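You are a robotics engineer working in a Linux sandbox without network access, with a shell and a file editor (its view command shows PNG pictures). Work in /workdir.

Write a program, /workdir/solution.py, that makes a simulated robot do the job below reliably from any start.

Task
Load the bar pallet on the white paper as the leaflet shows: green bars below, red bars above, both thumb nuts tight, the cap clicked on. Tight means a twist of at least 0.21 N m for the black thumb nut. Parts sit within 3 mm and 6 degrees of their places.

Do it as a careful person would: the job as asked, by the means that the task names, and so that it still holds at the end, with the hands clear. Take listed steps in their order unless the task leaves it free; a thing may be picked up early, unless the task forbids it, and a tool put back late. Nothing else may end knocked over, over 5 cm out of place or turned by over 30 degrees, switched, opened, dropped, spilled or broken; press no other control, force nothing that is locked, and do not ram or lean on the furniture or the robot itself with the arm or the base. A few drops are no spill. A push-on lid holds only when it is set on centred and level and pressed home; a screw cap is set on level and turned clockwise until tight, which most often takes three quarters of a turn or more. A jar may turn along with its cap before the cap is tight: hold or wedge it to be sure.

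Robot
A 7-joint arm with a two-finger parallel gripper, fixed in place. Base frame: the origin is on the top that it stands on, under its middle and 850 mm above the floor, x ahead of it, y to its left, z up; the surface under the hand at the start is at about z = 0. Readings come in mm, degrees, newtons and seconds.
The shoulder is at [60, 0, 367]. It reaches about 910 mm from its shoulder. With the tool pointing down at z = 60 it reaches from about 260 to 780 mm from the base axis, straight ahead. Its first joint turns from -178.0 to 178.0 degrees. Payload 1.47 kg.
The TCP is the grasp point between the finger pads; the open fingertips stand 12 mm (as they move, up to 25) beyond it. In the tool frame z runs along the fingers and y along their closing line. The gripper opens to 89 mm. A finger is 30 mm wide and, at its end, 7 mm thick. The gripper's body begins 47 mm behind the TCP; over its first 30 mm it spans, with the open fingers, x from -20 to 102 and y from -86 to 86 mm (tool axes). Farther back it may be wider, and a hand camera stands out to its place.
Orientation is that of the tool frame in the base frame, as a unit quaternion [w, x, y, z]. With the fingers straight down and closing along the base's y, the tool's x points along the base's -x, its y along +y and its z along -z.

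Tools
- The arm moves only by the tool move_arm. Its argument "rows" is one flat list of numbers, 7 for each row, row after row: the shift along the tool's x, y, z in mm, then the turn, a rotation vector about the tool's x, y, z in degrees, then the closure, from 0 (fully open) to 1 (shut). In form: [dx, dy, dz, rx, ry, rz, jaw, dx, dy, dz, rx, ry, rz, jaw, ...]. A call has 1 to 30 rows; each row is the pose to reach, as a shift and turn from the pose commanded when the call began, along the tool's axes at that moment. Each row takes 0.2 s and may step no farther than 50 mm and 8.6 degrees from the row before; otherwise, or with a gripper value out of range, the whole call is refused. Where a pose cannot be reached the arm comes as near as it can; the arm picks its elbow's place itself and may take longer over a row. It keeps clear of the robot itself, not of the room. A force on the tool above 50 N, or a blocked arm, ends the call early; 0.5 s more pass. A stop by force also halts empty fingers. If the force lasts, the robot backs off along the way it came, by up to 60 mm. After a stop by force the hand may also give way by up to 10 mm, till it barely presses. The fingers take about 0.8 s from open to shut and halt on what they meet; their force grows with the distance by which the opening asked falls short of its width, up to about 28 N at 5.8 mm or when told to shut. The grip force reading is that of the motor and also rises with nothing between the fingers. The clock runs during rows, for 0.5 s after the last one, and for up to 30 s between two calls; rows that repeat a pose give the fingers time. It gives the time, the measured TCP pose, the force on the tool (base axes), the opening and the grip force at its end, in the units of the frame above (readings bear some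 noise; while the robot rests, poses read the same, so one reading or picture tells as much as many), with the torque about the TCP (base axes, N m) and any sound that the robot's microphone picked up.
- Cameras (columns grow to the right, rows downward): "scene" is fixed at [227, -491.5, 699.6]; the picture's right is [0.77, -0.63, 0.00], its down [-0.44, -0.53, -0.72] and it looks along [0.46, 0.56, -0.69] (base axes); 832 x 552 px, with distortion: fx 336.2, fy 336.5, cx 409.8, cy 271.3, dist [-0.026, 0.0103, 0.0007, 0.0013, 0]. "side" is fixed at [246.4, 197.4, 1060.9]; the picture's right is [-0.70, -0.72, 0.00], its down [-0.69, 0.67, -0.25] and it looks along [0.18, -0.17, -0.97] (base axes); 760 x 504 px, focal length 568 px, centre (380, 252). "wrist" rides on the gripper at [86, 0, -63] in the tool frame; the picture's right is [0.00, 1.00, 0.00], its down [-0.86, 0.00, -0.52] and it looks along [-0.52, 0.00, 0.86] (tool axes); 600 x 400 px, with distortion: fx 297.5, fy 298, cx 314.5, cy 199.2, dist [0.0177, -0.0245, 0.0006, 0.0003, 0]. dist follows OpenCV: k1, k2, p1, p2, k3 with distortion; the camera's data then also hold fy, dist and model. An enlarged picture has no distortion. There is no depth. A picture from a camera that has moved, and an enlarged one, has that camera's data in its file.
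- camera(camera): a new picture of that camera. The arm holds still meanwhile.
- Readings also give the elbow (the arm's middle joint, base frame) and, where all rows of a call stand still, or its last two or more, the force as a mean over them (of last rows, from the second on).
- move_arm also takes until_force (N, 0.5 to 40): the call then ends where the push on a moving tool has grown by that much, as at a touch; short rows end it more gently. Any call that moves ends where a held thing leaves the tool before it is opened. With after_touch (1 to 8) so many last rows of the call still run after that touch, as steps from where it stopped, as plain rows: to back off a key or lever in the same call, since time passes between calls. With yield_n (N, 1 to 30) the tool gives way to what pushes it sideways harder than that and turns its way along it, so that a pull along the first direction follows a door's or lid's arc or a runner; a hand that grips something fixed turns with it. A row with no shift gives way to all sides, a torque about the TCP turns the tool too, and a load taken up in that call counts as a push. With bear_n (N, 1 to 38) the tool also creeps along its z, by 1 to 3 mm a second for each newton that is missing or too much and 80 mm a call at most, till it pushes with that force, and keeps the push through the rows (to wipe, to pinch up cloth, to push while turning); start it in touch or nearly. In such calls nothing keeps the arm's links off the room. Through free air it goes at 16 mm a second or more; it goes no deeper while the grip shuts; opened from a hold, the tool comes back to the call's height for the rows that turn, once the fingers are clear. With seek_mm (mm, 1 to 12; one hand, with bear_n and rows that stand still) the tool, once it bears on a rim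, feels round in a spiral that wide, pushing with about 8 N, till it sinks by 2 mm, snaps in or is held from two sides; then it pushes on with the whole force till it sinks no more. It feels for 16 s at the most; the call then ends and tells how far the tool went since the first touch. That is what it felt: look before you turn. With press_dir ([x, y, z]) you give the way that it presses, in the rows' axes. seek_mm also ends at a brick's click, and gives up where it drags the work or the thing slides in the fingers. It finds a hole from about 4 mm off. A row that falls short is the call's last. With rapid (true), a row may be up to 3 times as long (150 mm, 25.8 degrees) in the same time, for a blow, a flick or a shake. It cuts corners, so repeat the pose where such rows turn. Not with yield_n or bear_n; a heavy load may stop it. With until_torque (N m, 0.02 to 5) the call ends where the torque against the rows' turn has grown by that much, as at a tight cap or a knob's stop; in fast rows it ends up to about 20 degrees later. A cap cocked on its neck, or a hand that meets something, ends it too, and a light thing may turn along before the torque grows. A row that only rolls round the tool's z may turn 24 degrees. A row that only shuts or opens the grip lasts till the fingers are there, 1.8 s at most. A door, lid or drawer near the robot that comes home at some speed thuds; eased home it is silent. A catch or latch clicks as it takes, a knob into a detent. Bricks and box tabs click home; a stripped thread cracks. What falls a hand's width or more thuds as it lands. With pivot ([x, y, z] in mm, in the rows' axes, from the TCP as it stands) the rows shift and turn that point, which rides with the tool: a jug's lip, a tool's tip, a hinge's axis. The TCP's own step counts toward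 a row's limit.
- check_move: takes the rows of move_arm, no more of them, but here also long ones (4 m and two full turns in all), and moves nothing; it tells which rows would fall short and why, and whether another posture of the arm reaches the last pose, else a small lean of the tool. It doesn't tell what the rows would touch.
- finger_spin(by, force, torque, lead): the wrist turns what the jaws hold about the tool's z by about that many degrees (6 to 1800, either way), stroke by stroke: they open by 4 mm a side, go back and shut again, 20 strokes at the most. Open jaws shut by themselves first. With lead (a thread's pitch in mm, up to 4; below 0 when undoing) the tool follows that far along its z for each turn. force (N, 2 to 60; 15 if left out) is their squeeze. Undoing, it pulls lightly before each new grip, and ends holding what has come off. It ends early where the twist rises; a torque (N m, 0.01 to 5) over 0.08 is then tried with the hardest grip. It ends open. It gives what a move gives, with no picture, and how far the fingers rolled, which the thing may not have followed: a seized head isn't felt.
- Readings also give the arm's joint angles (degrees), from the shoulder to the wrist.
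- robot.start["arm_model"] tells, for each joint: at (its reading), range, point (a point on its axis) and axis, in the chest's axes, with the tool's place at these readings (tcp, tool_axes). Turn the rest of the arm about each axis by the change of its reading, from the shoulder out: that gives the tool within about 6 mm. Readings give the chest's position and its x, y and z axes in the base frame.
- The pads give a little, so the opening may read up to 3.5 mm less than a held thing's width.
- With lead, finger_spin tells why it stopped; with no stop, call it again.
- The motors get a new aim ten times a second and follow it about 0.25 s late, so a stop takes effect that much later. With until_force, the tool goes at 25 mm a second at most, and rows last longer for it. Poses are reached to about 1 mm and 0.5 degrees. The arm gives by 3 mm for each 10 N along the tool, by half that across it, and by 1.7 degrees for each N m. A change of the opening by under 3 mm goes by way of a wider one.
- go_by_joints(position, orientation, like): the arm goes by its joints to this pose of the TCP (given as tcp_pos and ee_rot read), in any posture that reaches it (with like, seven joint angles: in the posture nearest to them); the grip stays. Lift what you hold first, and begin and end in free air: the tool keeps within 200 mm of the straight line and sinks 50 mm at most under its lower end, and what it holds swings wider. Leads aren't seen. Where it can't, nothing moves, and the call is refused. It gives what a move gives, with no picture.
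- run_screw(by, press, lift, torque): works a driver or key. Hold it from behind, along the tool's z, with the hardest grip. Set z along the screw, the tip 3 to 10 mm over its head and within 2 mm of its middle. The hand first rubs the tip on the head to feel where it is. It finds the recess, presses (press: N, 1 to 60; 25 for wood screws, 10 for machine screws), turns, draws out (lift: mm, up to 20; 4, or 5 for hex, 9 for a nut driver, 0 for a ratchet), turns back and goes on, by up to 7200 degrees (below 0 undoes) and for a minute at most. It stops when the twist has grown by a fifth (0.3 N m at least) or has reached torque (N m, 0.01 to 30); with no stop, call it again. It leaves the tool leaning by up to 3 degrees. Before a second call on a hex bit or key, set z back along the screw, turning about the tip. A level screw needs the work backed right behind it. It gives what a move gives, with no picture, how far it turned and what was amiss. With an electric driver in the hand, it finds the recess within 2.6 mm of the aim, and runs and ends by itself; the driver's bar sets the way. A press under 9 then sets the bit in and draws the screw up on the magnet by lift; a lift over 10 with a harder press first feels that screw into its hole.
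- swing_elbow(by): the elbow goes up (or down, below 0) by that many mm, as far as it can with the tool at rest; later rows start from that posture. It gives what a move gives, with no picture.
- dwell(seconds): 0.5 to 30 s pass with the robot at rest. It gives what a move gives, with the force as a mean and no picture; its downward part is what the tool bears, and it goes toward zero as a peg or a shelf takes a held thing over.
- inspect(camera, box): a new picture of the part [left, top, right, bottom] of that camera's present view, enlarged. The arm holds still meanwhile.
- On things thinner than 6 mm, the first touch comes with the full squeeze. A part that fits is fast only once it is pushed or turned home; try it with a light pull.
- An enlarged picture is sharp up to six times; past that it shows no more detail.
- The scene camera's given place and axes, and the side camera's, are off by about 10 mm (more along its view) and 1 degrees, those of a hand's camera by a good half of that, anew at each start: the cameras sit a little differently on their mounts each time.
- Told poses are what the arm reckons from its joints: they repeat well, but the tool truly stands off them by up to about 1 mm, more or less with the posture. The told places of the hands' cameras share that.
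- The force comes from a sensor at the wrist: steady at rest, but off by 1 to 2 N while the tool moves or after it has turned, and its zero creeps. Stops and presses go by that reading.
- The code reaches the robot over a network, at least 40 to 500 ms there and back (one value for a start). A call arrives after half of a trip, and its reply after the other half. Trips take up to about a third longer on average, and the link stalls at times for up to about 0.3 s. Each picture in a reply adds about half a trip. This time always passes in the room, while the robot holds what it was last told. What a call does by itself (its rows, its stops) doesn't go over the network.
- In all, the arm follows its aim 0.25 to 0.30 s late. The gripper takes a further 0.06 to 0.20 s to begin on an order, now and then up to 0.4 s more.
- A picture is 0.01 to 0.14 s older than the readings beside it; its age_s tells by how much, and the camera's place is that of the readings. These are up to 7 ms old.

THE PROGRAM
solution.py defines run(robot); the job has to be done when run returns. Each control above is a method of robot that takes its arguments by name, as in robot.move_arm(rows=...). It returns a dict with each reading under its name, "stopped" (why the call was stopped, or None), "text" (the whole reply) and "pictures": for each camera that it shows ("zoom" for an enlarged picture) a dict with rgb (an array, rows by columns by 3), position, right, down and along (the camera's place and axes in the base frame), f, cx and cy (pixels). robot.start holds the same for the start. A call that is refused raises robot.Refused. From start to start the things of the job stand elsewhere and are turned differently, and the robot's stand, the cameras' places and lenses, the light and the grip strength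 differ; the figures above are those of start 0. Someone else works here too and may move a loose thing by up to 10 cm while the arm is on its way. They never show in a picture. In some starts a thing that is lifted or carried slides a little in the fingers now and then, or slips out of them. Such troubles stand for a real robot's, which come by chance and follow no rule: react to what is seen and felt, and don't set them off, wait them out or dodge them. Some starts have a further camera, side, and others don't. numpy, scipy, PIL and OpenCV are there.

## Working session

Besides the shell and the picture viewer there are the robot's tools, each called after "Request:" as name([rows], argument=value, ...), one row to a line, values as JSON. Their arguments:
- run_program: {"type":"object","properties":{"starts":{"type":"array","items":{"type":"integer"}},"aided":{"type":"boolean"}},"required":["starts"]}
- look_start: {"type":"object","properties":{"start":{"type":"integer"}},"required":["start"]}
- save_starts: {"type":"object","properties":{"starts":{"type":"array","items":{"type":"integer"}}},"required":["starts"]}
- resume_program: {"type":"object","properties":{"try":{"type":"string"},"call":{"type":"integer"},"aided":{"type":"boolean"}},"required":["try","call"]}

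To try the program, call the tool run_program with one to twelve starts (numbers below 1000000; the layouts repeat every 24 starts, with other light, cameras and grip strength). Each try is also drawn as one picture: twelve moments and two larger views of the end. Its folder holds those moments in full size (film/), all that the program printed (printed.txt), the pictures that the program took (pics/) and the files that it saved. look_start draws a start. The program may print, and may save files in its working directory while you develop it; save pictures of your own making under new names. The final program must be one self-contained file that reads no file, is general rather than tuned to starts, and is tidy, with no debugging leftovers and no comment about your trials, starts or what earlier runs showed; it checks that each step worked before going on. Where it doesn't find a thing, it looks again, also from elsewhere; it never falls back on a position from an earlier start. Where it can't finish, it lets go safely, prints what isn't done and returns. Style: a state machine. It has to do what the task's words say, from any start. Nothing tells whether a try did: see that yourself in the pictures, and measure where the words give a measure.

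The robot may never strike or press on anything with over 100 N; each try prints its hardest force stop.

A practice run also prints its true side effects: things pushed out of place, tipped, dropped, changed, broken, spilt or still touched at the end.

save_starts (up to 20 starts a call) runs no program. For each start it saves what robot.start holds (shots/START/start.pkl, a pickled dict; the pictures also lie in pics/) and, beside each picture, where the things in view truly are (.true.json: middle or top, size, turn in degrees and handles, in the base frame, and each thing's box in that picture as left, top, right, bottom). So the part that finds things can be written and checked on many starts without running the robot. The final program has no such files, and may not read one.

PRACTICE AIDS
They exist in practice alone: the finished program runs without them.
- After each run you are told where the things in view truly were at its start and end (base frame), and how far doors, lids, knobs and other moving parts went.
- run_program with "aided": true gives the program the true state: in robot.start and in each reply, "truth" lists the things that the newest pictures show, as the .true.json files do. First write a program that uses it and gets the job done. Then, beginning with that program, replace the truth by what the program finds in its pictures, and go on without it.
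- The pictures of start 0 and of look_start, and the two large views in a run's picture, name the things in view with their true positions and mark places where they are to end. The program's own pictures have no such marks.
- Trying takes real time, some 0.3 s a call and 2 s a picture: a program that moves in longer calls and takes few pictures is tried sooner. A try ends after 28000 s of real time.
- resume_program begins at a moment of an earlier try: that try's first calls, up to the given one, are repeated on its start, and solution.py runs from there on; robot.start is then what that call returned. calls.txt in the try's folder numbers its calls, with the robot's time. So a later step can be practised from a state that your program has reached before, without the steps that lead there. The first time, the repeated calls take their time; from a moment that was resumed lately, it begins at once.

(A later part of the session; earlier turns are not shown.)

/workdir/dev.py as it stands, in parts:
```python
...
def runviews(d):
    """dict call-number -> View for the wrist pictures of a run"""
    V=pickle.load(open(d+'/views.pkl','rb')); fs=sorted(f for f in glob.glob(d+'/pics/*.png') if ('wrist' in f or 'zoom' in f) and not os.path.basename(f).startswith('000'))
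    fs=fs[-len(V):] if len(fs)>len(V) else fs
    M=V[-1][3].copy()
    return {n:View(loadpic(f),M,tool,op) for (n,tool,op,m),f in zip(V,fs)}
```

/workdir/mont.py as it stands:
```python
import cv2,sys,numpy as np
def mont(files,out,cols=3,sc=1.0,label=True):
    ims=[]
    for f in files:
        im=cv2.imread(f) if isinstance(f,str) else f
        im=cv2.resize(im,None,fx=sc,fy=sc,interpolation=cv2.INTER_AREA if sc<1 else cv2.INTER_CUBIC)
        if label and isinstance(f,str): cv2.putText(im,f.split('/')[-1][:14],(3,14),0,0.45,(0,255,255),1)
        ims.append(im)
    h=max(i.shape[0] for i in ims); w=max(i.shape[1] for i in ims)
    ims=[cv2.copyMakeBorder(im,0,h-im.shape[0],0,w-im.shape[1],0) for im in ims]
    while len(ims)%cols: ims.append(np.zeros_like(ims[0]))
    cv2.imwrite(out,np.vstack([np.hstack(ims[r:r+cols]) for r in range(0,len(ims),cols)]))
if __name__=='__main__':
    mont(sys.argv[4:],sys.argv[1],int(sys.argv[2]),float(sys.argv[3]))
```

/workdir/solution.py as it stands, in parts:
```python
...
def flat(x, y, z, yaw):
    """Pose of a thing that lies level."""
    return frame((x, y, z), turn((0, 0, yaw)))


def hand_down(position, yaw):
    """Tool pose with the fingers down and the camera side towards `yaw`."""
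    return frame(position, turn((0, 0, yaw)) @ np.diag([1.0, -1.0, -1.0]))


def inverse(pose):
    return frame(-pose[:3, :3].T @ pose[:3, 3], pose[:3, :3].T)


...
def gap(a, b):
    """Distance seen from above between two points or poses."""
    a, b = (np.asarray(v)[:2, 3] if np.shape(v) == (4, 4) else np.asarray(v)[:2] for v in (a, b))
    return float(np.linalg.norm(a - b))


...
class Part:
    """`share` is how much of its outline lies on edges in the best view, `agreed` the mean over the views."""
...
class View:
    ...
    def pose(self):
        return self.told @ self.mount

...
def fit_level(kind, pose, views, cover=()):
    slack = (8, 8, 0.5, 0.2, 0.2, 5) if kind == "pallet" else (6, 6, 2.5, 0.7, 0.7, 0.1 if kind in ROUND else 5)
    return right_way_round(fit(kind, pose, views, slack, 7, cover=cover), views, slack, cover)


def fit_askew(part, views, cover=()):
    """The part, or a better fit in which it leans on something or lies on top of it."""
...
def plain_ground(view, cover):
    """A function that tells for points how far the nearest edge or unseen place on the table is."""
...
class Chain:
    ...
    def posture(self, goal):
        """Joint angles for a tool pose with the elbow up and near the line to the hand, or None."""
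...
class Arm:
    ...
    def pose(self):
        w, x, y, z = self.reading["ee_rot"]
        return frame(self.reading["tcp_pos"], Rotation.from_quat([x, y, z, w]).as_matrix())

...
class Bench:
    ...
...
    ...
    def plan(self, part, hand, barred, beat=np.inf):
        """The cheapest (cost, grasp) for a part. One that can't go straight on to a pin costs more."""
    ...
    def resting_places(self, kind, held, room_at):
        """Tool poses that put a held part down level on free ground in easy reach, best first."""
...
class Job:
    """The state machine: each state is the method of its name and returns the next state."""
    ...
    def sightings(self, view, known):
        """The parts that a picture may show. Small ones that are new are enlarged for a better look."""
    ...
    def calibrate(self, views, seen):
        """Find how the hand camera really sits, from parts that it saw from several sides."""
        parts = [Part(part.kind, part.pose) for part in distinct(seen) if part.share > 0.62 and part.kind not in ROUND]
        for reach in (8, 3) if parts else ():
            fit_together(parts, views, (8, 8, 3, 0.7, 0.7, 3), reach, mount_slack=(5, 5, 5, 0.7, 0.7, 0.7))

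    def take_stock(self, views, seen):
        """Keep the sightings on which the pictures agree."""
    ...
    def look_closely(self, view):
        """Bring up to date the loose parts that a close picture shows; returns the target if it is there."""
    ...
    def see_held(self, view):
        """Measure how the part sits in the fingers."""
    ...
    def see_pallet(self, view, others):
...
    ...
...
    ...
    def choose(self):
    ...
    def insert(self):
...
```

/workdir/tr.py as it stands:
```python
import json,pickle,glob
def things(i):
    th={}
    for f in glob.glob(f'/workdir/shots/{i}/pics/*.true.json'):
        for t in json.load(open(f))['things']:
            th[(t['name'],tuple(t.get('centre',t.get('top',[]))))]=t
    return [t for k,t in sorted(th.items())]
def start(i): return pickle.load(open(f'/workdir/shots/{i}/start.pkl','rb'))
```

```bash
        if part.share > 0.4:
            self.held = inverse(tool) @ part.pose
        return part

    def see_pallet(self, view, others):
        """Measure where the pallet stands, also if it has been moved; returns whether it was seen."""
        bench, known = self.bench, self.bench.pallet
        in_front = [part.corners for part in others]

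        def fitted(pose, reach):
            cover = in_front + [carry(pose @ inverse(known.pose), corners) for corners in bench.cover()]
            return fit("pallet", pose, [view], (6, 6, 0.1, 0.05, 0.05, 3), reach, cover=cover)

        pallet = fitted(known.pose, 5)
        if pallet.share < 0.6:
            starts = [pose if pose[:3, 0] @ known.pose[:3, 0] > 0 else half_turn(pose) for pose in guess(view, "pallet")]
            starts += [known.pose @ frame((x, y, 0)) for x in (-40, -20, 0, 20, 40) for y in (-20, 0, 20)]
            starts = [shifted(pose, (known.middle[2] - pose[2, 3]) * UP) for pose in starts]
            pallet = max([pallet] + [fitted(fitted(pose, 14).pose, 4) for pose in starts], key=lambda p: p.share)
        if pallet.share > 0.5:
            bench.pallet = pallet
            bench.widen(pallet)
        return pallet.share > 0.5

    def see_on_pin(self, view, expected):
        """The part near its place on the pin, and how far above its seat it is; None if it isn't there."""
        kind, seat = self.target.kind, self.bench.seat(self.target.kind, self.pin)
        views = [self.arm.zoom(view, seat[:3, 3] + expected * UP, 70) if kind in ROUND else view]
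        slack = (0.7, 0.7, 6, 0.5, 0.5, 0.1 if kind in ROUND else 3)
        part = max((fit(kind, shifted(seat, lift * UP), views, slack, 4) for lift in (expected, expected + 5, 0)),
                   key=lambda p: p.share)
        there = part.share > 0.35 and gap(part.middle, seat) < 3.5
        return part.middle[2] - seat[2, 3] if there else None

    # The states

    def survey(self):
        bench, views, seen = self.bench, [], []
        first = not bench.stations
        if first:
            self.move_over_bars()
        else:
            self.arm.grip(FULL_OPENING)
        left, right = ((90, -90), (0, 165), (45, -135), (135, -45))[(self.tries[State.SURVEY] - 1) % 4]
        self.look_round(bench.stations[0], [(left, SURVEY_HEIGHT), (right, SURVEY_HEIGHT)], views, seen)
        for kinds in (("pallet",), PLATES):
            places = [part.middle for part in seen if part.kind in kinds and part.share > 0.65]
            if places:
                bench.stations[1:] = [self.chain.within(np.mean(places, 0), 330, 520)]
                break
        looks = [(right, SURVEY_HEIGHT), (right, 210), (left, 210), (left, SURVEY_HEIGHT)]
        self.look_round(bench.stations[-1], looks, views, seen)
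        if first:
            self.calibrate(views, seen)
        self.take_stock(views, seen)
        return State.CHOOSE if bench.pallet else State.SURVEY

    def choose(self):
        bench = self.bench
        kind, _ = bench.next_step()
        if kind is None:
            return State.FINISH
        parts = [part for part in bench.loose if part.kind == kind]
        in_the_way = [part for part in parts if overlap("pallet", bench.pallet.pose, part.pose)]
        best = np.inf
        for part in sorted(in_the_way or parts, key=lambda p: abs(self.chain.radius(p.middle) - 420)):
            cost, grasp = bench.plan(part, self.arm.aim, self.barred, best - 0.5)
            if grasp is not None:
                best, self.grasp, self.target = cost, grasp, part
        if best == np.inf:
            self.barred = []
            return State.SURVEY
        return State.APPROACH

    def approach(self):
        arm = self.arm
        tool = self.target.pose @ self.grasp
        if arm.opening < GRIP[self.target.kind][1] - 8:
            arm.grip(GRIP[self.target.kind][1])
        if not self.go(backed_off(tool)):
            self.barred.append(tool)
            return State.CHOOSE
        hover = arm.aim
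        part = self.look_closely(arm.look())
        grasp = self.bench.plan(part, hover, self.barred)[1] if part else None
        if grasp is None:
            return State.CHOOSE
        self.target, self.grasp = part, grasp
        if not alike(backed_off(part.pose @ grasp), arm.aim, 30, 16) and not self.go(backed_off(part.pose @ grasp)):
            self.barred.append(part.pose @ grasp)
            return State.CHOOSE
        return State.PICK

    def pick(self):
        arm, part = self.arm, self.target
        tool = part.pose @ self.grasp
        arm.set_opening(GRIP[part.kind][1])
        if not alike(backed_off(tool), arm.aim, 8, 3):
            arm.move(backed_off(tool))
        if arm.move(tool @ frame((0, 0, -42)), step=25) and arm.can_move(tool):
            arm.move(tool, step=5, until_force=7)
        off = carry(inverse(tool), arm.pose[:3, 3])
        if alike(arm.pose, tool, 3.5, 2):
            arm.grip(0)
            self.held = frame(-off * (1, 0, 1)) @ inverse(self.grasp)
        if not self.holding():
            self.held = None
            if self.tries[State.PICK] > 1:
                self.barred.append(tool)
            arm.grip(GRIP[part.kind][1])
            self.rise()
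            return State.APPROACH
        self.bench.loose.remove(part)
        arm.move(arm.aim @ frame((0, 0, -30)), step=12)
        way_out = self.bench.way_out(Part(part.kind, arm.aim @ self.held))
        if way_out.any():
            arm.shift(way_out, step=15)
        self.rise()
        return State.ALIGN

    def set_down(self):
        arm, bench, kind = self.arm, self.bench, self.target.kind
        if not self.holding():
            return self.lost()
        visit = self.tries[State.SET_DOWN]
        view = self.look_from(bench.stations[visit // 2 % len(bench.stations) - 1], 90 * (-1) ** visit)
        part = self.see_held(view)
        places = bench.resting_places(kind, self.held, plain_ground(view, [part.corners]))
        tool = next((tool for tool in itertools.islice(places, 3) if self.go(backed_off(tool))), None)
        if tool is None or not self.holding():
            return State.SET_DOWN
        arm.move(shifted(tool, 45 * UP), step=25)
        arm.move(shifted(tool, -6 * UP), step=4, until_force=5)
        if not self.holding():
            return self.lost()
        if arm.pose[2, 3] - tool[2, 3] > 14:
            self.rise()
            return State.SET_DOWN
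        bench.loose.append(Part(kind, flat(*(arm.pose @ self.held)[:3, 3], yaw_of(tool @ self.held) * (kind not in ROUND))))
        self.held = None
        arm.grip(GRIP[kind][1])
        self.rise()
        return State.CHOOSE

    def align(self):
        arm, bench, kind = self.arm, self.bench, self.target.kind
        if not self.holding():
            return self.lost()
        if not square(kind, inverse(self.held)):
            return State.SET_DOWN
        cost, self.pin, goal = bench.placing(kind, self.held, bench.next_step()[1], bench.obstacles())
        if cost == np.inf:
            return State.SET_DOWN
        hover = hover_over(goal, kind, self.held)
        if not (alike(hover, arm.aim, 30, 16) or self.go(shifted(hover, 20 * UP))) or not arm.move(hover):
            return State.SET_DOWN if self.tries[State.ALIGN] % 3 == 0 else State.ALIGN
        view = arm.look()
        if not self.holding():
            return self.lost()
        part = self.see_held(view)
        if part.share < 0.4:
            return State.SET_DOWN
        if not self.see_pallet(view, [part]):
            view = self.look_from(bench.stations[-1], 90 * (-1) ** self.tries[State.ALIGN])
            self.see_pallet(view, [Part(kind, arm.pose @ self.held)])
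            return State.ALIGN
        seat = bench.seat(kind, self.pin)
        if kind in ROUND:
            seat = seat @ flat(0, 0, 0, yaw_of(inverse(seat) @ part.pose))
        self.goal = seat @ inverse(self.held)
        ready = alike(hover_over(self.goal, kind, self.held), arm.aim, 7, 3) and square(kind, inverse(self.held))
        return State.INSERT if ready else State.ALIGN

    def insert(self):
        arm, kind, goal = self.arm, self.target.kind, self.goal
        entry = PINS[0 if kind in PLATES else self.pin][2] - self.bench.seat(kind, self.pin)[2, 3] + HALF[kind][2]
        arm.move(shifted(goal, (entry + 5) * UP), step=8)
        for push in (4, 4) if kind in ROUND else (7, 10, 14):
            touched = not arm.move(shifted(goal, -5 * UP), step=2 if kind in ROUND else 5, until_force=push)
            if not self.holding():
                return self.lost()
            height = arm.pose[2, 3] - goal[2, 3]
            if touched and kind == "nut" and abs(height - entry) < 4:
                return State.TIGHTEN
            if touched and kind == "cap" and height < entry - 3:
                return State.PRESS
            if touched and kind not in ROUND and abs(height) < 2.5:
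                return State.CHECK
            if not touched or height > entry + 4 or push == 14:
                break
            arm.feel_in(push + 2, 4 if height > entry - 4 else 2)
            arm.shift(2 * UP)
        arm.shift((hover_over(goal, kind, self.held)[2, 3] - arm.aim[2, 3]) * UP, step=8)
        return State.ALIGN

    def tighten(self):
        """Start the nut on its thread, then turn it down, gripping it anew at the height at which it is seen."""
        arm, by, height = self.arm, 300, 12.0
        self.held = None
        for _ in range(7):
            yaw = yaw_of(arm.aim)
            stopped = arm.call("finger_spin", by=by, force=15, torque=NUT_TORQUE, lead=THREAD_PITCH)
            arm.aim = arm.pose
            arm.set_opening(GRIP["nut"][1])
            expected = max(height - arm.reading.get("fingers rolled", 0) / 360 * THREAD_PITCH, 0)
            seat = self.bench.seat("nut", self.pin)[:3, 3]
            grip = hand_down(seat + (tip_reach(GRIP["nut"][0]) - 4) * UP, yaw)
            arm.move(shifted(grip, (expected + 25) * UP), swing=8)
            view = arm.look()
            self.see_pallet(view, [Part("nut", frame(seat + expected * UP))])
            height = self.see_on_pin(view, expected)
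            if height is None:
                return self.lost()
            if stopped and "torque asked for" in stopped and height < 2:
                return State.CHECK
            grip = shifted(grip, self.bench.seat("nut", self.pin)[:3, 3] - seat + height * UP)
            arm.move(grip, step=5, until_force=7)
            by = int(np.clip(360 * height / THREAD_PITCH + 300, 300, 1300))
        return State.FINISH

    def press(self):
        arm = self.arm
        arm.heard = ""
        for push in (24, 32, 39):
            arm.move(shifted(self.goal, -14 * UP), step=2, until_force=push)
            if "snap" in arm.heard or "click" in arm.heard:
                arm.shift((arm.pose[2, 3] - arm.aim[2, 3]) * UP)
                return State.CHECK
            arm.shift(3 * UP)
        arm.shift(30 * UP, step=8)
        return State.ALIGN

    def check(self):
        arm, bench, kind = self.arm, self.bench, self.target.kind
        self.held = None
        if arm.opening < GRIP[kind][2] - 2:
            arm.grip(GRIP[kind][2])
        arm.shift(max(CRUISE - arm.aim[2, 3], 10) * UP, step=20)
        view = arm.look()
        self.see_pallet(view, [Part(kind, bench.seat(kind, self.pin))])
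        height = self.last = self.see_on_pin(view, 0)
        if height is None or abs(height) > 4:
            return State.SURVEY
        bench.seated.append((kind, self.pin))
        self.barred = []
        self.tries.clear()
        return State.CHOOSE

    def finish(self):
        """Let go of anything still held, draw the hand clear and tell how far the job got."""
        arm = self.arm
        if self.holding():
            self.set_down()
        if self.holding():
            arm.shift(-arm.aim[2, 3] * UP, step=5, until_force=5)
            arm.grip(GRIP[self.target.kind][1])
        if arm.aim[2, 3] < 220:
            arm.shift((220 - arm.aim[2, 3]) * UP, step=25)
        missing = collections.Counter(kind for kind, _, pins in LEAFLET for pin in pins
                                      if (kind, pin) not in self.bench.seated)
        if missing:
            print("Not done. Still to put on:", ", ".join(f"{count} x {kind}" for kind, count in missing.items()))
        else:
            print("Done: the pallet is loaded, both nuts are tight and the cap has clicked on.")
        return State.END


def run(robot):
    Job(robot).run()
EOF
python3 - <<'EOF'
s=open('/workdir/src/60_plan.py').read()
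s=s.replace('''    def next_step(self):''','''    def cover(self):
        return [part.corners for part in self.stack()]

    def in_stack(self, part):
        """Whether a sighting is only that of something already seated."""
        if part.kind == "pallet":
            return False
        return any(kind == part.kind and gap(self.seat(kind, pin), part.pose) < (20 if kind in ROUND else 45)
                   and (kind in ROUND or abs(self.seat(kind, pin)[:3, 0] @ part.pose[:3, 0]) > 0.98)
                   for kind, pin in self.seated)

    def way_out(self, part):
        """The shift, away from the base, that brings a part out from under the robot's plate."""
        away = heading(self.chain.bearing(part.middle))
        for distance in range(0, 160, 10):
            points = (part.points + distance * away)[:, :2]
            if not ((points > PLATE[0, :2] - 10) & (points < PLATE[1, :2] + 10)).all(1).any():
                break
        return distance * away

    def next_step(self):''')
open('/workdir/src/60_plan.py','w').write(s)
s=open('/workdir/ex/debug.py').read()
s=s.replace("""L('  pallet',PD(r.pose),round(r.share,2))""","""L('  pallet',r,PD(b.pallet.pose),round(b.pallet.share,2))""").replace("if name=='see_pallet' and r:","if name=='see_pallet':")
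s=s.replace("""        if name=='check' and hasattr(self,'last'): L('  seat error',P6(self.last[0]),round(self.last[1],2))\n""","""        if name=='see_on_pin': L('  on pin',r and round(r,1))\n""")
s=s.replace("['see_held','see_pallet']","['see_held','see_pallet','see_on_pin']")
s=s.replace("L('   ',p.kind,PD(p.pose),round(p.share,2))","L('   ',p.kind,PD(p.pose),round(p.share,2),round(p.agreed,2))")
s=s.replace("""'pictures','truth',""","""'pictures','truth','mean force',""").replace("""if a not in('stopped','text',""","""if not a.startswith('stopped') and a not in('stopped','text',""")
s=s.replace("if name in('choose','approach') and self.target","if name in('choose','approach') and r in(State.APPROACH,State.PICK) and self.target")
s=s.replace("if name=='align' and self.goal is not None","if name=='align' and r is State.INSERT")
open('/workdir/ex/debug.py','w').write(s)
EOF
cat > ex/nuttest.py <<'EOF'
_finish=Job.finish
def _finish2(self):
    arm=self.arm
    if self.bench.next_step()[0] is None:
        L('NUTTEST')
        for pin,seq in ((0,[(-25,t) for t in (0.12,0.18,0.24,0.3,0.36)]),(4,[(60,t) for t in (0.42,0.55,0.7,0.9)])):
            seat=self.bench.seat('nut',pin)[:3,3]; g=hand_down(seat+20.5*UP,self.chain.bearing(seat))
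            arm.grip(45); self.go(shifted(g,60*UP)); arm.move(g,step=5,until_force=7)
            for by,t in seq:
                arm.call('finger_spin',by=by,force=15,torque=t); L('    ',arm.reading['text'][:200].replace('\n','|'),arm.reading['torque'])
            arm.aim=arm.pose; arm.set_opening(46); arm.shift(60*UP)
    return _finish(self)
Job.finish=_finish2
EOF
python3 ex/p1.py 2 4 13 14; ./build.sh ex/nuttest.py; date
```

```text
2 25  g0 g1 g3(r158 x22 p-8 ro0) g3(r154 x22 p-8 ro0) g5(r165 x-36 p-8 ro0) d0 r0 r0 r0 r0 r1 s0 n0 n0 c0
4 23  g0 g0 g0 g3(r222 x14 p0 ro0) g4(r209 x21 p8 ro0) d3(r763 x-9 p-14 ro0) r0 r0 r1 r1 r10(r164 x36 p8 ro0) s0 n0 n0 c0
13 23  g0 g0 g2(r222 x14 p0 ro0) g3(r189 x36 p0 ro0) g12(r132 x13 p-16 ro0 ST) d3(r763 x-9 p-14 ro0) r0 r0 r0 r1 r1 s0 n0 n0 c0
14 38  g0 g1 g2(r174 x14 p-8 ro0) g5(r172 x-36 p-8 ro0) g6(r190 x-36 p-8 ro0) d0 r0 r0 r0 r0 r2(r356 x13 p-8 ro0) s0 n0 n7(r418 x0 p0 ro0 ST) c1
1616 solution.py
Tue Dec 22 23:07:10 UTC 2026
```

```bash
cd /workdir && wc -l src/*.py ex/debug.py && (python3 -m pyflakes solution.py 2>&1 | head -20); cat > ex/smoke.py <<'EOF'
import sys; sys.path.insert(0,'/workdir')
from dev import *
V=runviews('runs/010_start0'); s=start(0)
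class R:
    start=s
    class Refused(Exception): pass
j=Job(R); j.arm.mount[:]=V[8].mount
j.arm.zoom=lambda v,p,sz: v
j.arm.shift=lambda *a,**k: True
b=j.bench; b.stations=[np.array([373.,-105,15]),np.array([470.,172,0])]
views=[V[n] for n in (8,11,14,17,20,23)]; seen=[]
t=time.time()
for v in views: seen+=j.sightings(v,seen)
j.calibrate(views,seen); j.take_stock(views,seen); print(time.time()-t,[(p.kind,round(p.share,2),round(p.agreed,2)) for p in j.parts_seen])
t=time.time(); print(j.choose(),j.target.middle,time.time()-t)
j.target=min(b.loose,key=lambda p:gap(p.middle,(335,33))); j.arm.look=lambda:V[27]
p=j.look_closely(V[27]); print(p.middle,p.share,len(b.loose))
c,g=b.plan(p,V[27].tool,[]); j.held=inverse(g); j.target=p
def at(n):
    x,y,z,w=Rotation.from_matrix(V[n].tool[:3,:3]).as_quat(); j.arm.reading=dict(s,tcp_pos=V[n].tool[:3,3],ee_rot=[w,x,y,z]); return V[n]
t=time.time(); q=j.see_held(at(37)); print(j.held.round(2),q.share,j.see_pallet(V[37],[q]),b.pallet.middle,b.pallet.share,time.time()-t)
b.pallet.pose=b.pallet.pose@flat(50,-60,0,15); t=time.time(); print(j.see_pallet(V[37],[q]),b.pallet.middle,b.pallet.share,time.time()-t)
j.pin=2; print(j.see_on_pin(V[44],0)); print(b.way_out(Part('red',flat(150,0,50,0))))
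t=time.time(); print([x[:3,3] for x in itertools.islice(b.resting_places('green',j.held,plain_ground(V[8],[q.corners])),3)],time.time()-t)
j.target=Part('nut',flat(0,0,0,0)); b.seated=pickle.load(open('runs/010_start0/state382.pkl','rb'))['bench']['seated'][:12]
j.pin=4; print(j.see_on_pin(V[334],8),j.see_pallet(V[334],[]),b.pallet.share); j.pin=0; print(j.see_on_pin(V[360],3))
t=time.time(); p=fit_askew(fit_level('nut',flat(663,161,10,0),[V[339]]),[V[339]]); print(p.pose.round(2),p.share,time.time()-t)
ch=j.chain
for r in (215,205,195,185):
    print(r,[ch.posture(hand_down([60+r,0,z],0)) for z in (112,160)])
EOF
python3 ex/smoke.py
```

```text
    9 src/00_head.py
   90 src/10_geometry.py
  145 src/20_parts.py
  235 src/30_vision.py
  199 src/40_detect.py
  212 src/50_arm.py
  207 src/60_plan.py
  452 src/70_job.py
   54 ex/debug.py
 1603 total
python3.13: No module named pyflakes
14.853038787841797 [('nut', np.float64(1.0), np.float64(0.92)), ('red', np.float64(1.0), np.float64(0.86)), ('divider', np.float64(0.96), np.float64(0.83)), ('green', np.float64(0.99), np.float64(0.91)), ('strap', np.float64(0.96), np.float64(0.82)), ('green', np.float64(0.96), np.float64(0.69)), ('red', np.float64(0.93), np.float64(0.77)), ('pallet', np.float64(0.91), np.float64(0.87)), ('red', np.float64(0.88), np.float64(0.8)), ('green', np.float64(0.96), np.float64(0.71)), ('red', np.float64(0.82), np.float64(0.7)), ('green', np.float64(0.88), np.float64(0.68)), ('red', np.float64(0.81), np.float64(0.72)), ('green', np.float64(0.79), np.float64(0.71)), ('pallet', np.float64(0.92), np.float64(0.5))]
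State.APPROACH [335.62  32.93  15.48] 0.11151885986328125
[335.28  32.44  14.74] 0.6761904761904762 13
[[  1.    -0.    -0.   -12.66]
 [ -0.    -1.     0.     0.21]
 [ -0.    -0.    -1.    24.38]
 [  0.     0.     0.     1.  ]] 0.7142857142857143 True [473.75 165.81  -1.38] 0.7947882736156352 0.04813790321350098
True [473.78 165.8   -1.32] 0.7980456026058632 0.9186389446258545
-0.5889510869286738
[60.    0.07  0.  ]
[array([ 344.9 , -151.41,   36.87]), array([ 322.33, -139.86,   36.87])] 0.24538660049438477
3.769511183077171 True 0.9
-1.3649794962300774
[[  1.    -0.     0.   663.74]
 [  0.     1.    -0.   159.42]
 [ -0.     0.     1.     9.31]
 [  0.     0.     0.     1.  ]] 0.875 0.6252679824829102
215 [array([-27.88, -19.82,  42.44, 178.  ,  38.97,  21.34, -24.18]), array([ 17.99, -37.37, -27.04, 178.  , -25.9 ,  39.16,  16.54])]
205 [array([ 38.36, -27.43, -59.67, 178.  , -56.44,  28.49,  34.71]), None]
195 [None, None]
185 [None, None]
```

```bash
cd /workdir && ls && cat build.sh && wc -l src/*.py && cat src/00_head.py src/10_geometry.py src/20_parts.py
```

```text
build.sh
dev.py
ex
mont.py
pics
rect.py
runs
shots
solution.py
src
start0
tmp
tr.py
#!/bin/bash
cd /workdir; for f in src/*.py; do cat $f; echo; done | cat -s > /dev/null
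if [ "$1" = final ]; then cat src/*.py > solution.py; else cat src/*.py ex/debug.py $@ > solution.py; fi
python3 -c "import ast;ast.parse(open('/workdir/solution.py').read())" && wc -l solution.py
    9 src/00_head.py
   90 src/10_geometry.py
  145 src/20_parts.py
  235 src/30_vision.py
  199 src/40_detect.py
  212 src/50_arm.py
  207 src/60_plan.py
  452 src/70_job.py
 1549 total
import collections
import enum
import functools
import itertools

import cv2
import numpy as np
from scipy.spatial.transform import Rotation

# ---------------------------------------------------------------- geometry

UP = np.array([0.0, 0.0, 1.0])


def unit(v):
    return v / np.maximum(np.linalg.norm(v, axis=-1, keepdims=True), 1e-9)


def turn(degrees):
    """Rotation matrix of a rotation vector in degrees."""
    return cv2.Rodrigues(np.radians(np.asarray(degrees, float)))[0]


def turn_of(rotation):
    return Rotation.from_matrix(rotation[:3, :3]).as_rotvec(degrees=True)


def frame(position=(0, 0, 0), rotation=None):
    pose = np.eye(4)
    pose[:3, 3] = position
    if rotation is not None:
        pose[:3, :3] = rotation
    return pose


def flat(x, y, z, yaw):
    """Pose of a thing that lies level."""
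    return frame((x, y, z), turn((0, 0, yaw)))


def hand_down(position, yaw):
    """Tool pose with the fingers down and the camera side towards `yaw`."""
    return frame(position, turn((0, 0, yaw)) @ np.diag([1.0, -1.0, -1.0]))


def inverse(pose):
    return frame(-pose[:3, :3].T @ pose[:3, 3], pose[:3, :3].T)


def carry(pose, points):
    return np.asarray(points, float) @ pose[:3, :3].T + pose[:3, 3]


def shifted(pose, shift):
    return frame(pose[:3, 3] + shift, pose[:3, :3])


def yaw_of(pose):
    return np.degrees(np.arctan2(pose[1, 0], pose[0, 0]))


def tilt_of(pose):
    return np.degrees(np.arccos(np.clip(pose[2, 2], -1, 1)))


def wrap(degrees):
    return (degrees + 180) % 360 - 180


def gap(a, b):
    """Distance seen from above between two points or poses."""
    a, b = (np.asarray(v)[:2, 3] if np.shape(v) == (4, 4) else np.asarray(v)[:2] for v in (a, b))
    return float(np.linalg.norm(a - b))


def alike(a, b, millimetres, degrees):
    change = inverse(a) @ b
    return np.linalg.norm(change[:3, 3]) < millimetres and np.linalg.norm(turn_of(change)) < degrees


def heading(yaw):
    return np.array([np.cos(np.radians(yaw)), np.sin(np.radians(yaw)), 0.0])


def block(low, high, bevel=0.0):
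    """Corners of a box with bevelled edges."""
    middle, half = (np.add(low, high) / 2, np.subtract(high, low) / 2)
    signs = np.array(list(itertools.product((-1, 1), repeat=3)))
    if not bevel:
        return middle + signs * half
    return np.vstack([middle + signs * (half - bevel * (1 - axis)) for axis in np.eye(3)])


def drum(x, y, levels, sides=24):
    """Corners of an upright solid of revolution; levels are (radius, height)."""
    angle = np.arange(sides) * 2 * np.pi / sides
    return np.vstack([np.c_[x + r * np.cos(angle), y + r * np.sin(angle), np.full(sides, z)]
                      for r, z in levels])

# ---------------------------------------------------------------- the parts and the hand

# Every part has its origin in its middle and its holes along z. A bar's x points to its hole.
# The pallet's origin is under its middle; pins 0, 2 and 4 stand on its +y side.
PINS = [(41.0 * (k - 2), 14.0 * (-1) ** k, top) for k, top in enumerate((92.0, 78.0, 88.0, 78.0, 92.0))]
BAR_HOLE = 14.0
PALLET_TOP = 12.0
HALF = {"green": (52.5, 12.5, 12.5), "red": (52.5, 12.5, 12.5), "divider": (110.0, 25.0, 4.0),
        "strap": (110.0, 25.0, 4.0), "nut": (15.5, 15.5, 8.0), "cap": (10.0, 10.0, 9.0),
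        "pallet": (113.0, 65.0, 6.0)}
BARS, PLATES, ROUND = ("green", "red"), ("divider", "strap"), ("nut", "cap")
# The leaflet's steps: part, height of its underside on the pallet, pins.
LEAFLET = [("green", 12.0, (0, 1, 2, 3, 4)), ("divider", 37.0, (2,)), ("red", 45.0, (0, 1, 2, 3, 4)),
           ("strap", 70.0, (2,)), ("nut", 78.0, (0, 4)), ("cap", 78.0, (2,))]


class Shape:
    """A part as the camera sees it: convex solids, the rims of holes and the creases between faces."""

    def __init__(self, solids, rims=(), creases=()):
        self.solids = solids    # (corners, the cue that is stronger inside the outline)
        self.rims = rims        # (middle, outward normal, radius)
        self.creases = creases  # (both ends, the normals of both faces)
        self.corners = solids[0][0]


def box_creases(half):
    faces = np.vstack([np.eye(3), -np.eye(3)])
    return [(half * (a + b + np.outer((1, -1), np.cross(a, b))), np.array([a, b]))
            for a, b in itertools.combinations(faces, 2) if a @ b == 0]


def make_shape(kind):
    half = np.array(HALF[kind])
    if kind in BARS:
        normals = np.array([UP, -UP, (0, 1, 0), (0, -1, 0)])
        rims = [((BAR_HOLE, 0, 0) + 12.5 * n, n, 5.4) for n in normals]
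        return Shape([(block(-half, half, 2.0), kind)], rims, box_creases(half - 1.3))
    if kind in PLATES:
        rims = [((x, y, 0) + 4 * n, n, 5.5) for x, y, _ in PINS for n in (UP, -UP)]
        return Shape([(block(-half, half), "yellow" if kind == "divider" else "any")], rims, box_creases(half))
    if kind == "nut":
        return Shape([(drum(0, 0, [(8, -8), (15.5, -2), (15.5, 8)]), "dark")], [(8 * n, n, 5.2) for n in (UP, -UP)])
    if kind == "cap":
        return Shape([(drum(0, 0, [(10, -9), (10, 7.4), (8.4, 9)]), "blue")], [(-9 * UP, -UP, 5.2)])
    pins = [(drum(x, y, [(5, top - 22), (5, top - 2.5), (3.6, top)], 16), "any") for x, y, top in PINS]
    return Shape([(block((-113, -65, 0), (113, 65, PALLET_TOP), 1.5), "dark")] + pins)


def skin(low, high, spacing):
    """Points on the faces of a box."""
    ticks = [np.linspace(a, b, int(np.ceil((b - a) / spacing)) + 1) for a, b in zip(low, high)]
    grid = np.stack(np.meshgrid(*ticks), -1).reshape(-1, 3)
    return grid[(np.isclose(grid, low) | np.isclose(grid, high)).any(1)]


def make_skin(kind):
    half = np.array(HALF[kind])
    if kind in ROUND:
        return drum(0, 0, [(r * half[0], z * half[2]) for r in (0.5, 1) for z in (-1, 0, 1)], 16)
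    if kind == "pallet":
        pins = [drum(x, y, [(5, z) for z in np.arange(top, PALLET_TOP, -5)], 8) for x, y, top in PINS]
        return np.vstack(pins + [skin((-113, -65, 0), (113, 65, PALLET_TOP + 4), 8)])
    return skin(-half, half, 6)


SHAPE = {kind: make_shape(kind) for kind in HALF}
SKIN = {kind: make_skin(kind) for kind in HALF}


def seat_on_pallet(kind, level, pin):
    """Where a part belongs, in the pallet's frame."""
    x, y, _ = PINS[pin]
    z = level + HALF[kind][2]
    if kind in BARS:
        return flat(x, 0, z, 90 * np.sign(y))
    return flat(0, 0, z, 0) if kind in PLATES else flat(x, y, z, 0)


class Part:
    """`share` is how much of its outline lies on edges in the best view, `agreed` the mean over the views."""

    def __init__(self, kind, pose):
        self.kind, self.pose = kind, pose
        self.share = self.agreed = 0.0

    @property
    def middle(self):
        return self.pose[:3, 3]

    @property
    def corners(self):
        return carry(self.pose, SHAPE[self.kind].corners)

    @property
    def points(self):
        return carry(self.pose, SKIN[self.kind])


FULL_OPENING = 88.8
CAMERA_IN_TOOL = np.array([86.0, 0.0, -63.0])


def tip_reach(opening):
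    """How far the fingertips stand beyond the TCP."""
    return np.sqrt(55.0 ** 2 - (opening / 2 - 9) ** 2) - 30.0


def finger_boxes(opening):
    """Both fingers with their links as (low, high) corners in the tool frame."""
    tip, inner = tip_reach(opening), opening / 2
    one = [((-15, inner, tip - 20), (15, inner + 7, tip)), ((-16, inner, tip - 38), (16, inner + 13, tip - 20)),
           ((-16, inner, tip - 50), (16, inner + 22, tip - 38)), ((-16, inner, tip - 70), (16, inner + 34, tip - 50))]
    return one + [((a[0], -b[1], a[2]), (b[0], -a[1], b[2])) for a, b in one]


def hand_boxes(opening):
    wide = max(55.0, opening / 2 + 42)
    return np.array(finger_boxes(opening) + [
        ((-10, -wide, -100), (10, wide, -45)), ((-22, -55, -75), (22, 55, -47)),
        ((-32, -58, -110), (32, 58, -75)), ((-44, -58, -210), (44, 58, -110)),
        ((-68, -26, -145), (-30, 26, -82)), ((66, -17, -86), (104, 17, -46)), ((30, -8, -125), (80, 8, -70))], float)


def hand_clearance(tool, opening, points):
    """Least distance from the hand to the points; below zero where it would hit one."""
    local = carry(inverse(tool), points)
    local = local[(np.abs(local - (18, 0, -92)) < (125, 125, 158)).all(1)]
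    if not len(local):
        return 40.0
    boxes = hand_boxes(opening)
    outside = np.maximum(boxes[:, 0, None] - local, local - boxes[:, 1, None])
    return float(min(40.0, (np.linalg.norm(np.maximum(outside, 0), axis=2) + np.minimum(outside.max(2), 0)).min()))


def hand_lowest(tool, opening):
    """Heights of the lowest point of the fingertips and of the rest of the hand."""
    heights = [carry(tool, block(*box))[:, 2].min() for box in hand_boxes(opening)]
    return min(heights[0], heights[4]), min(heights[1:4] + heights[5:])


# The robot's own plate and foot.
PLATE = np.array([(-135, -132, 74), (141, 212, 101)])
STAND = [skin(*PLATE, 10), drum(60, 0, [(64, z) for z in range(105, 300, 10)], 36)]
```

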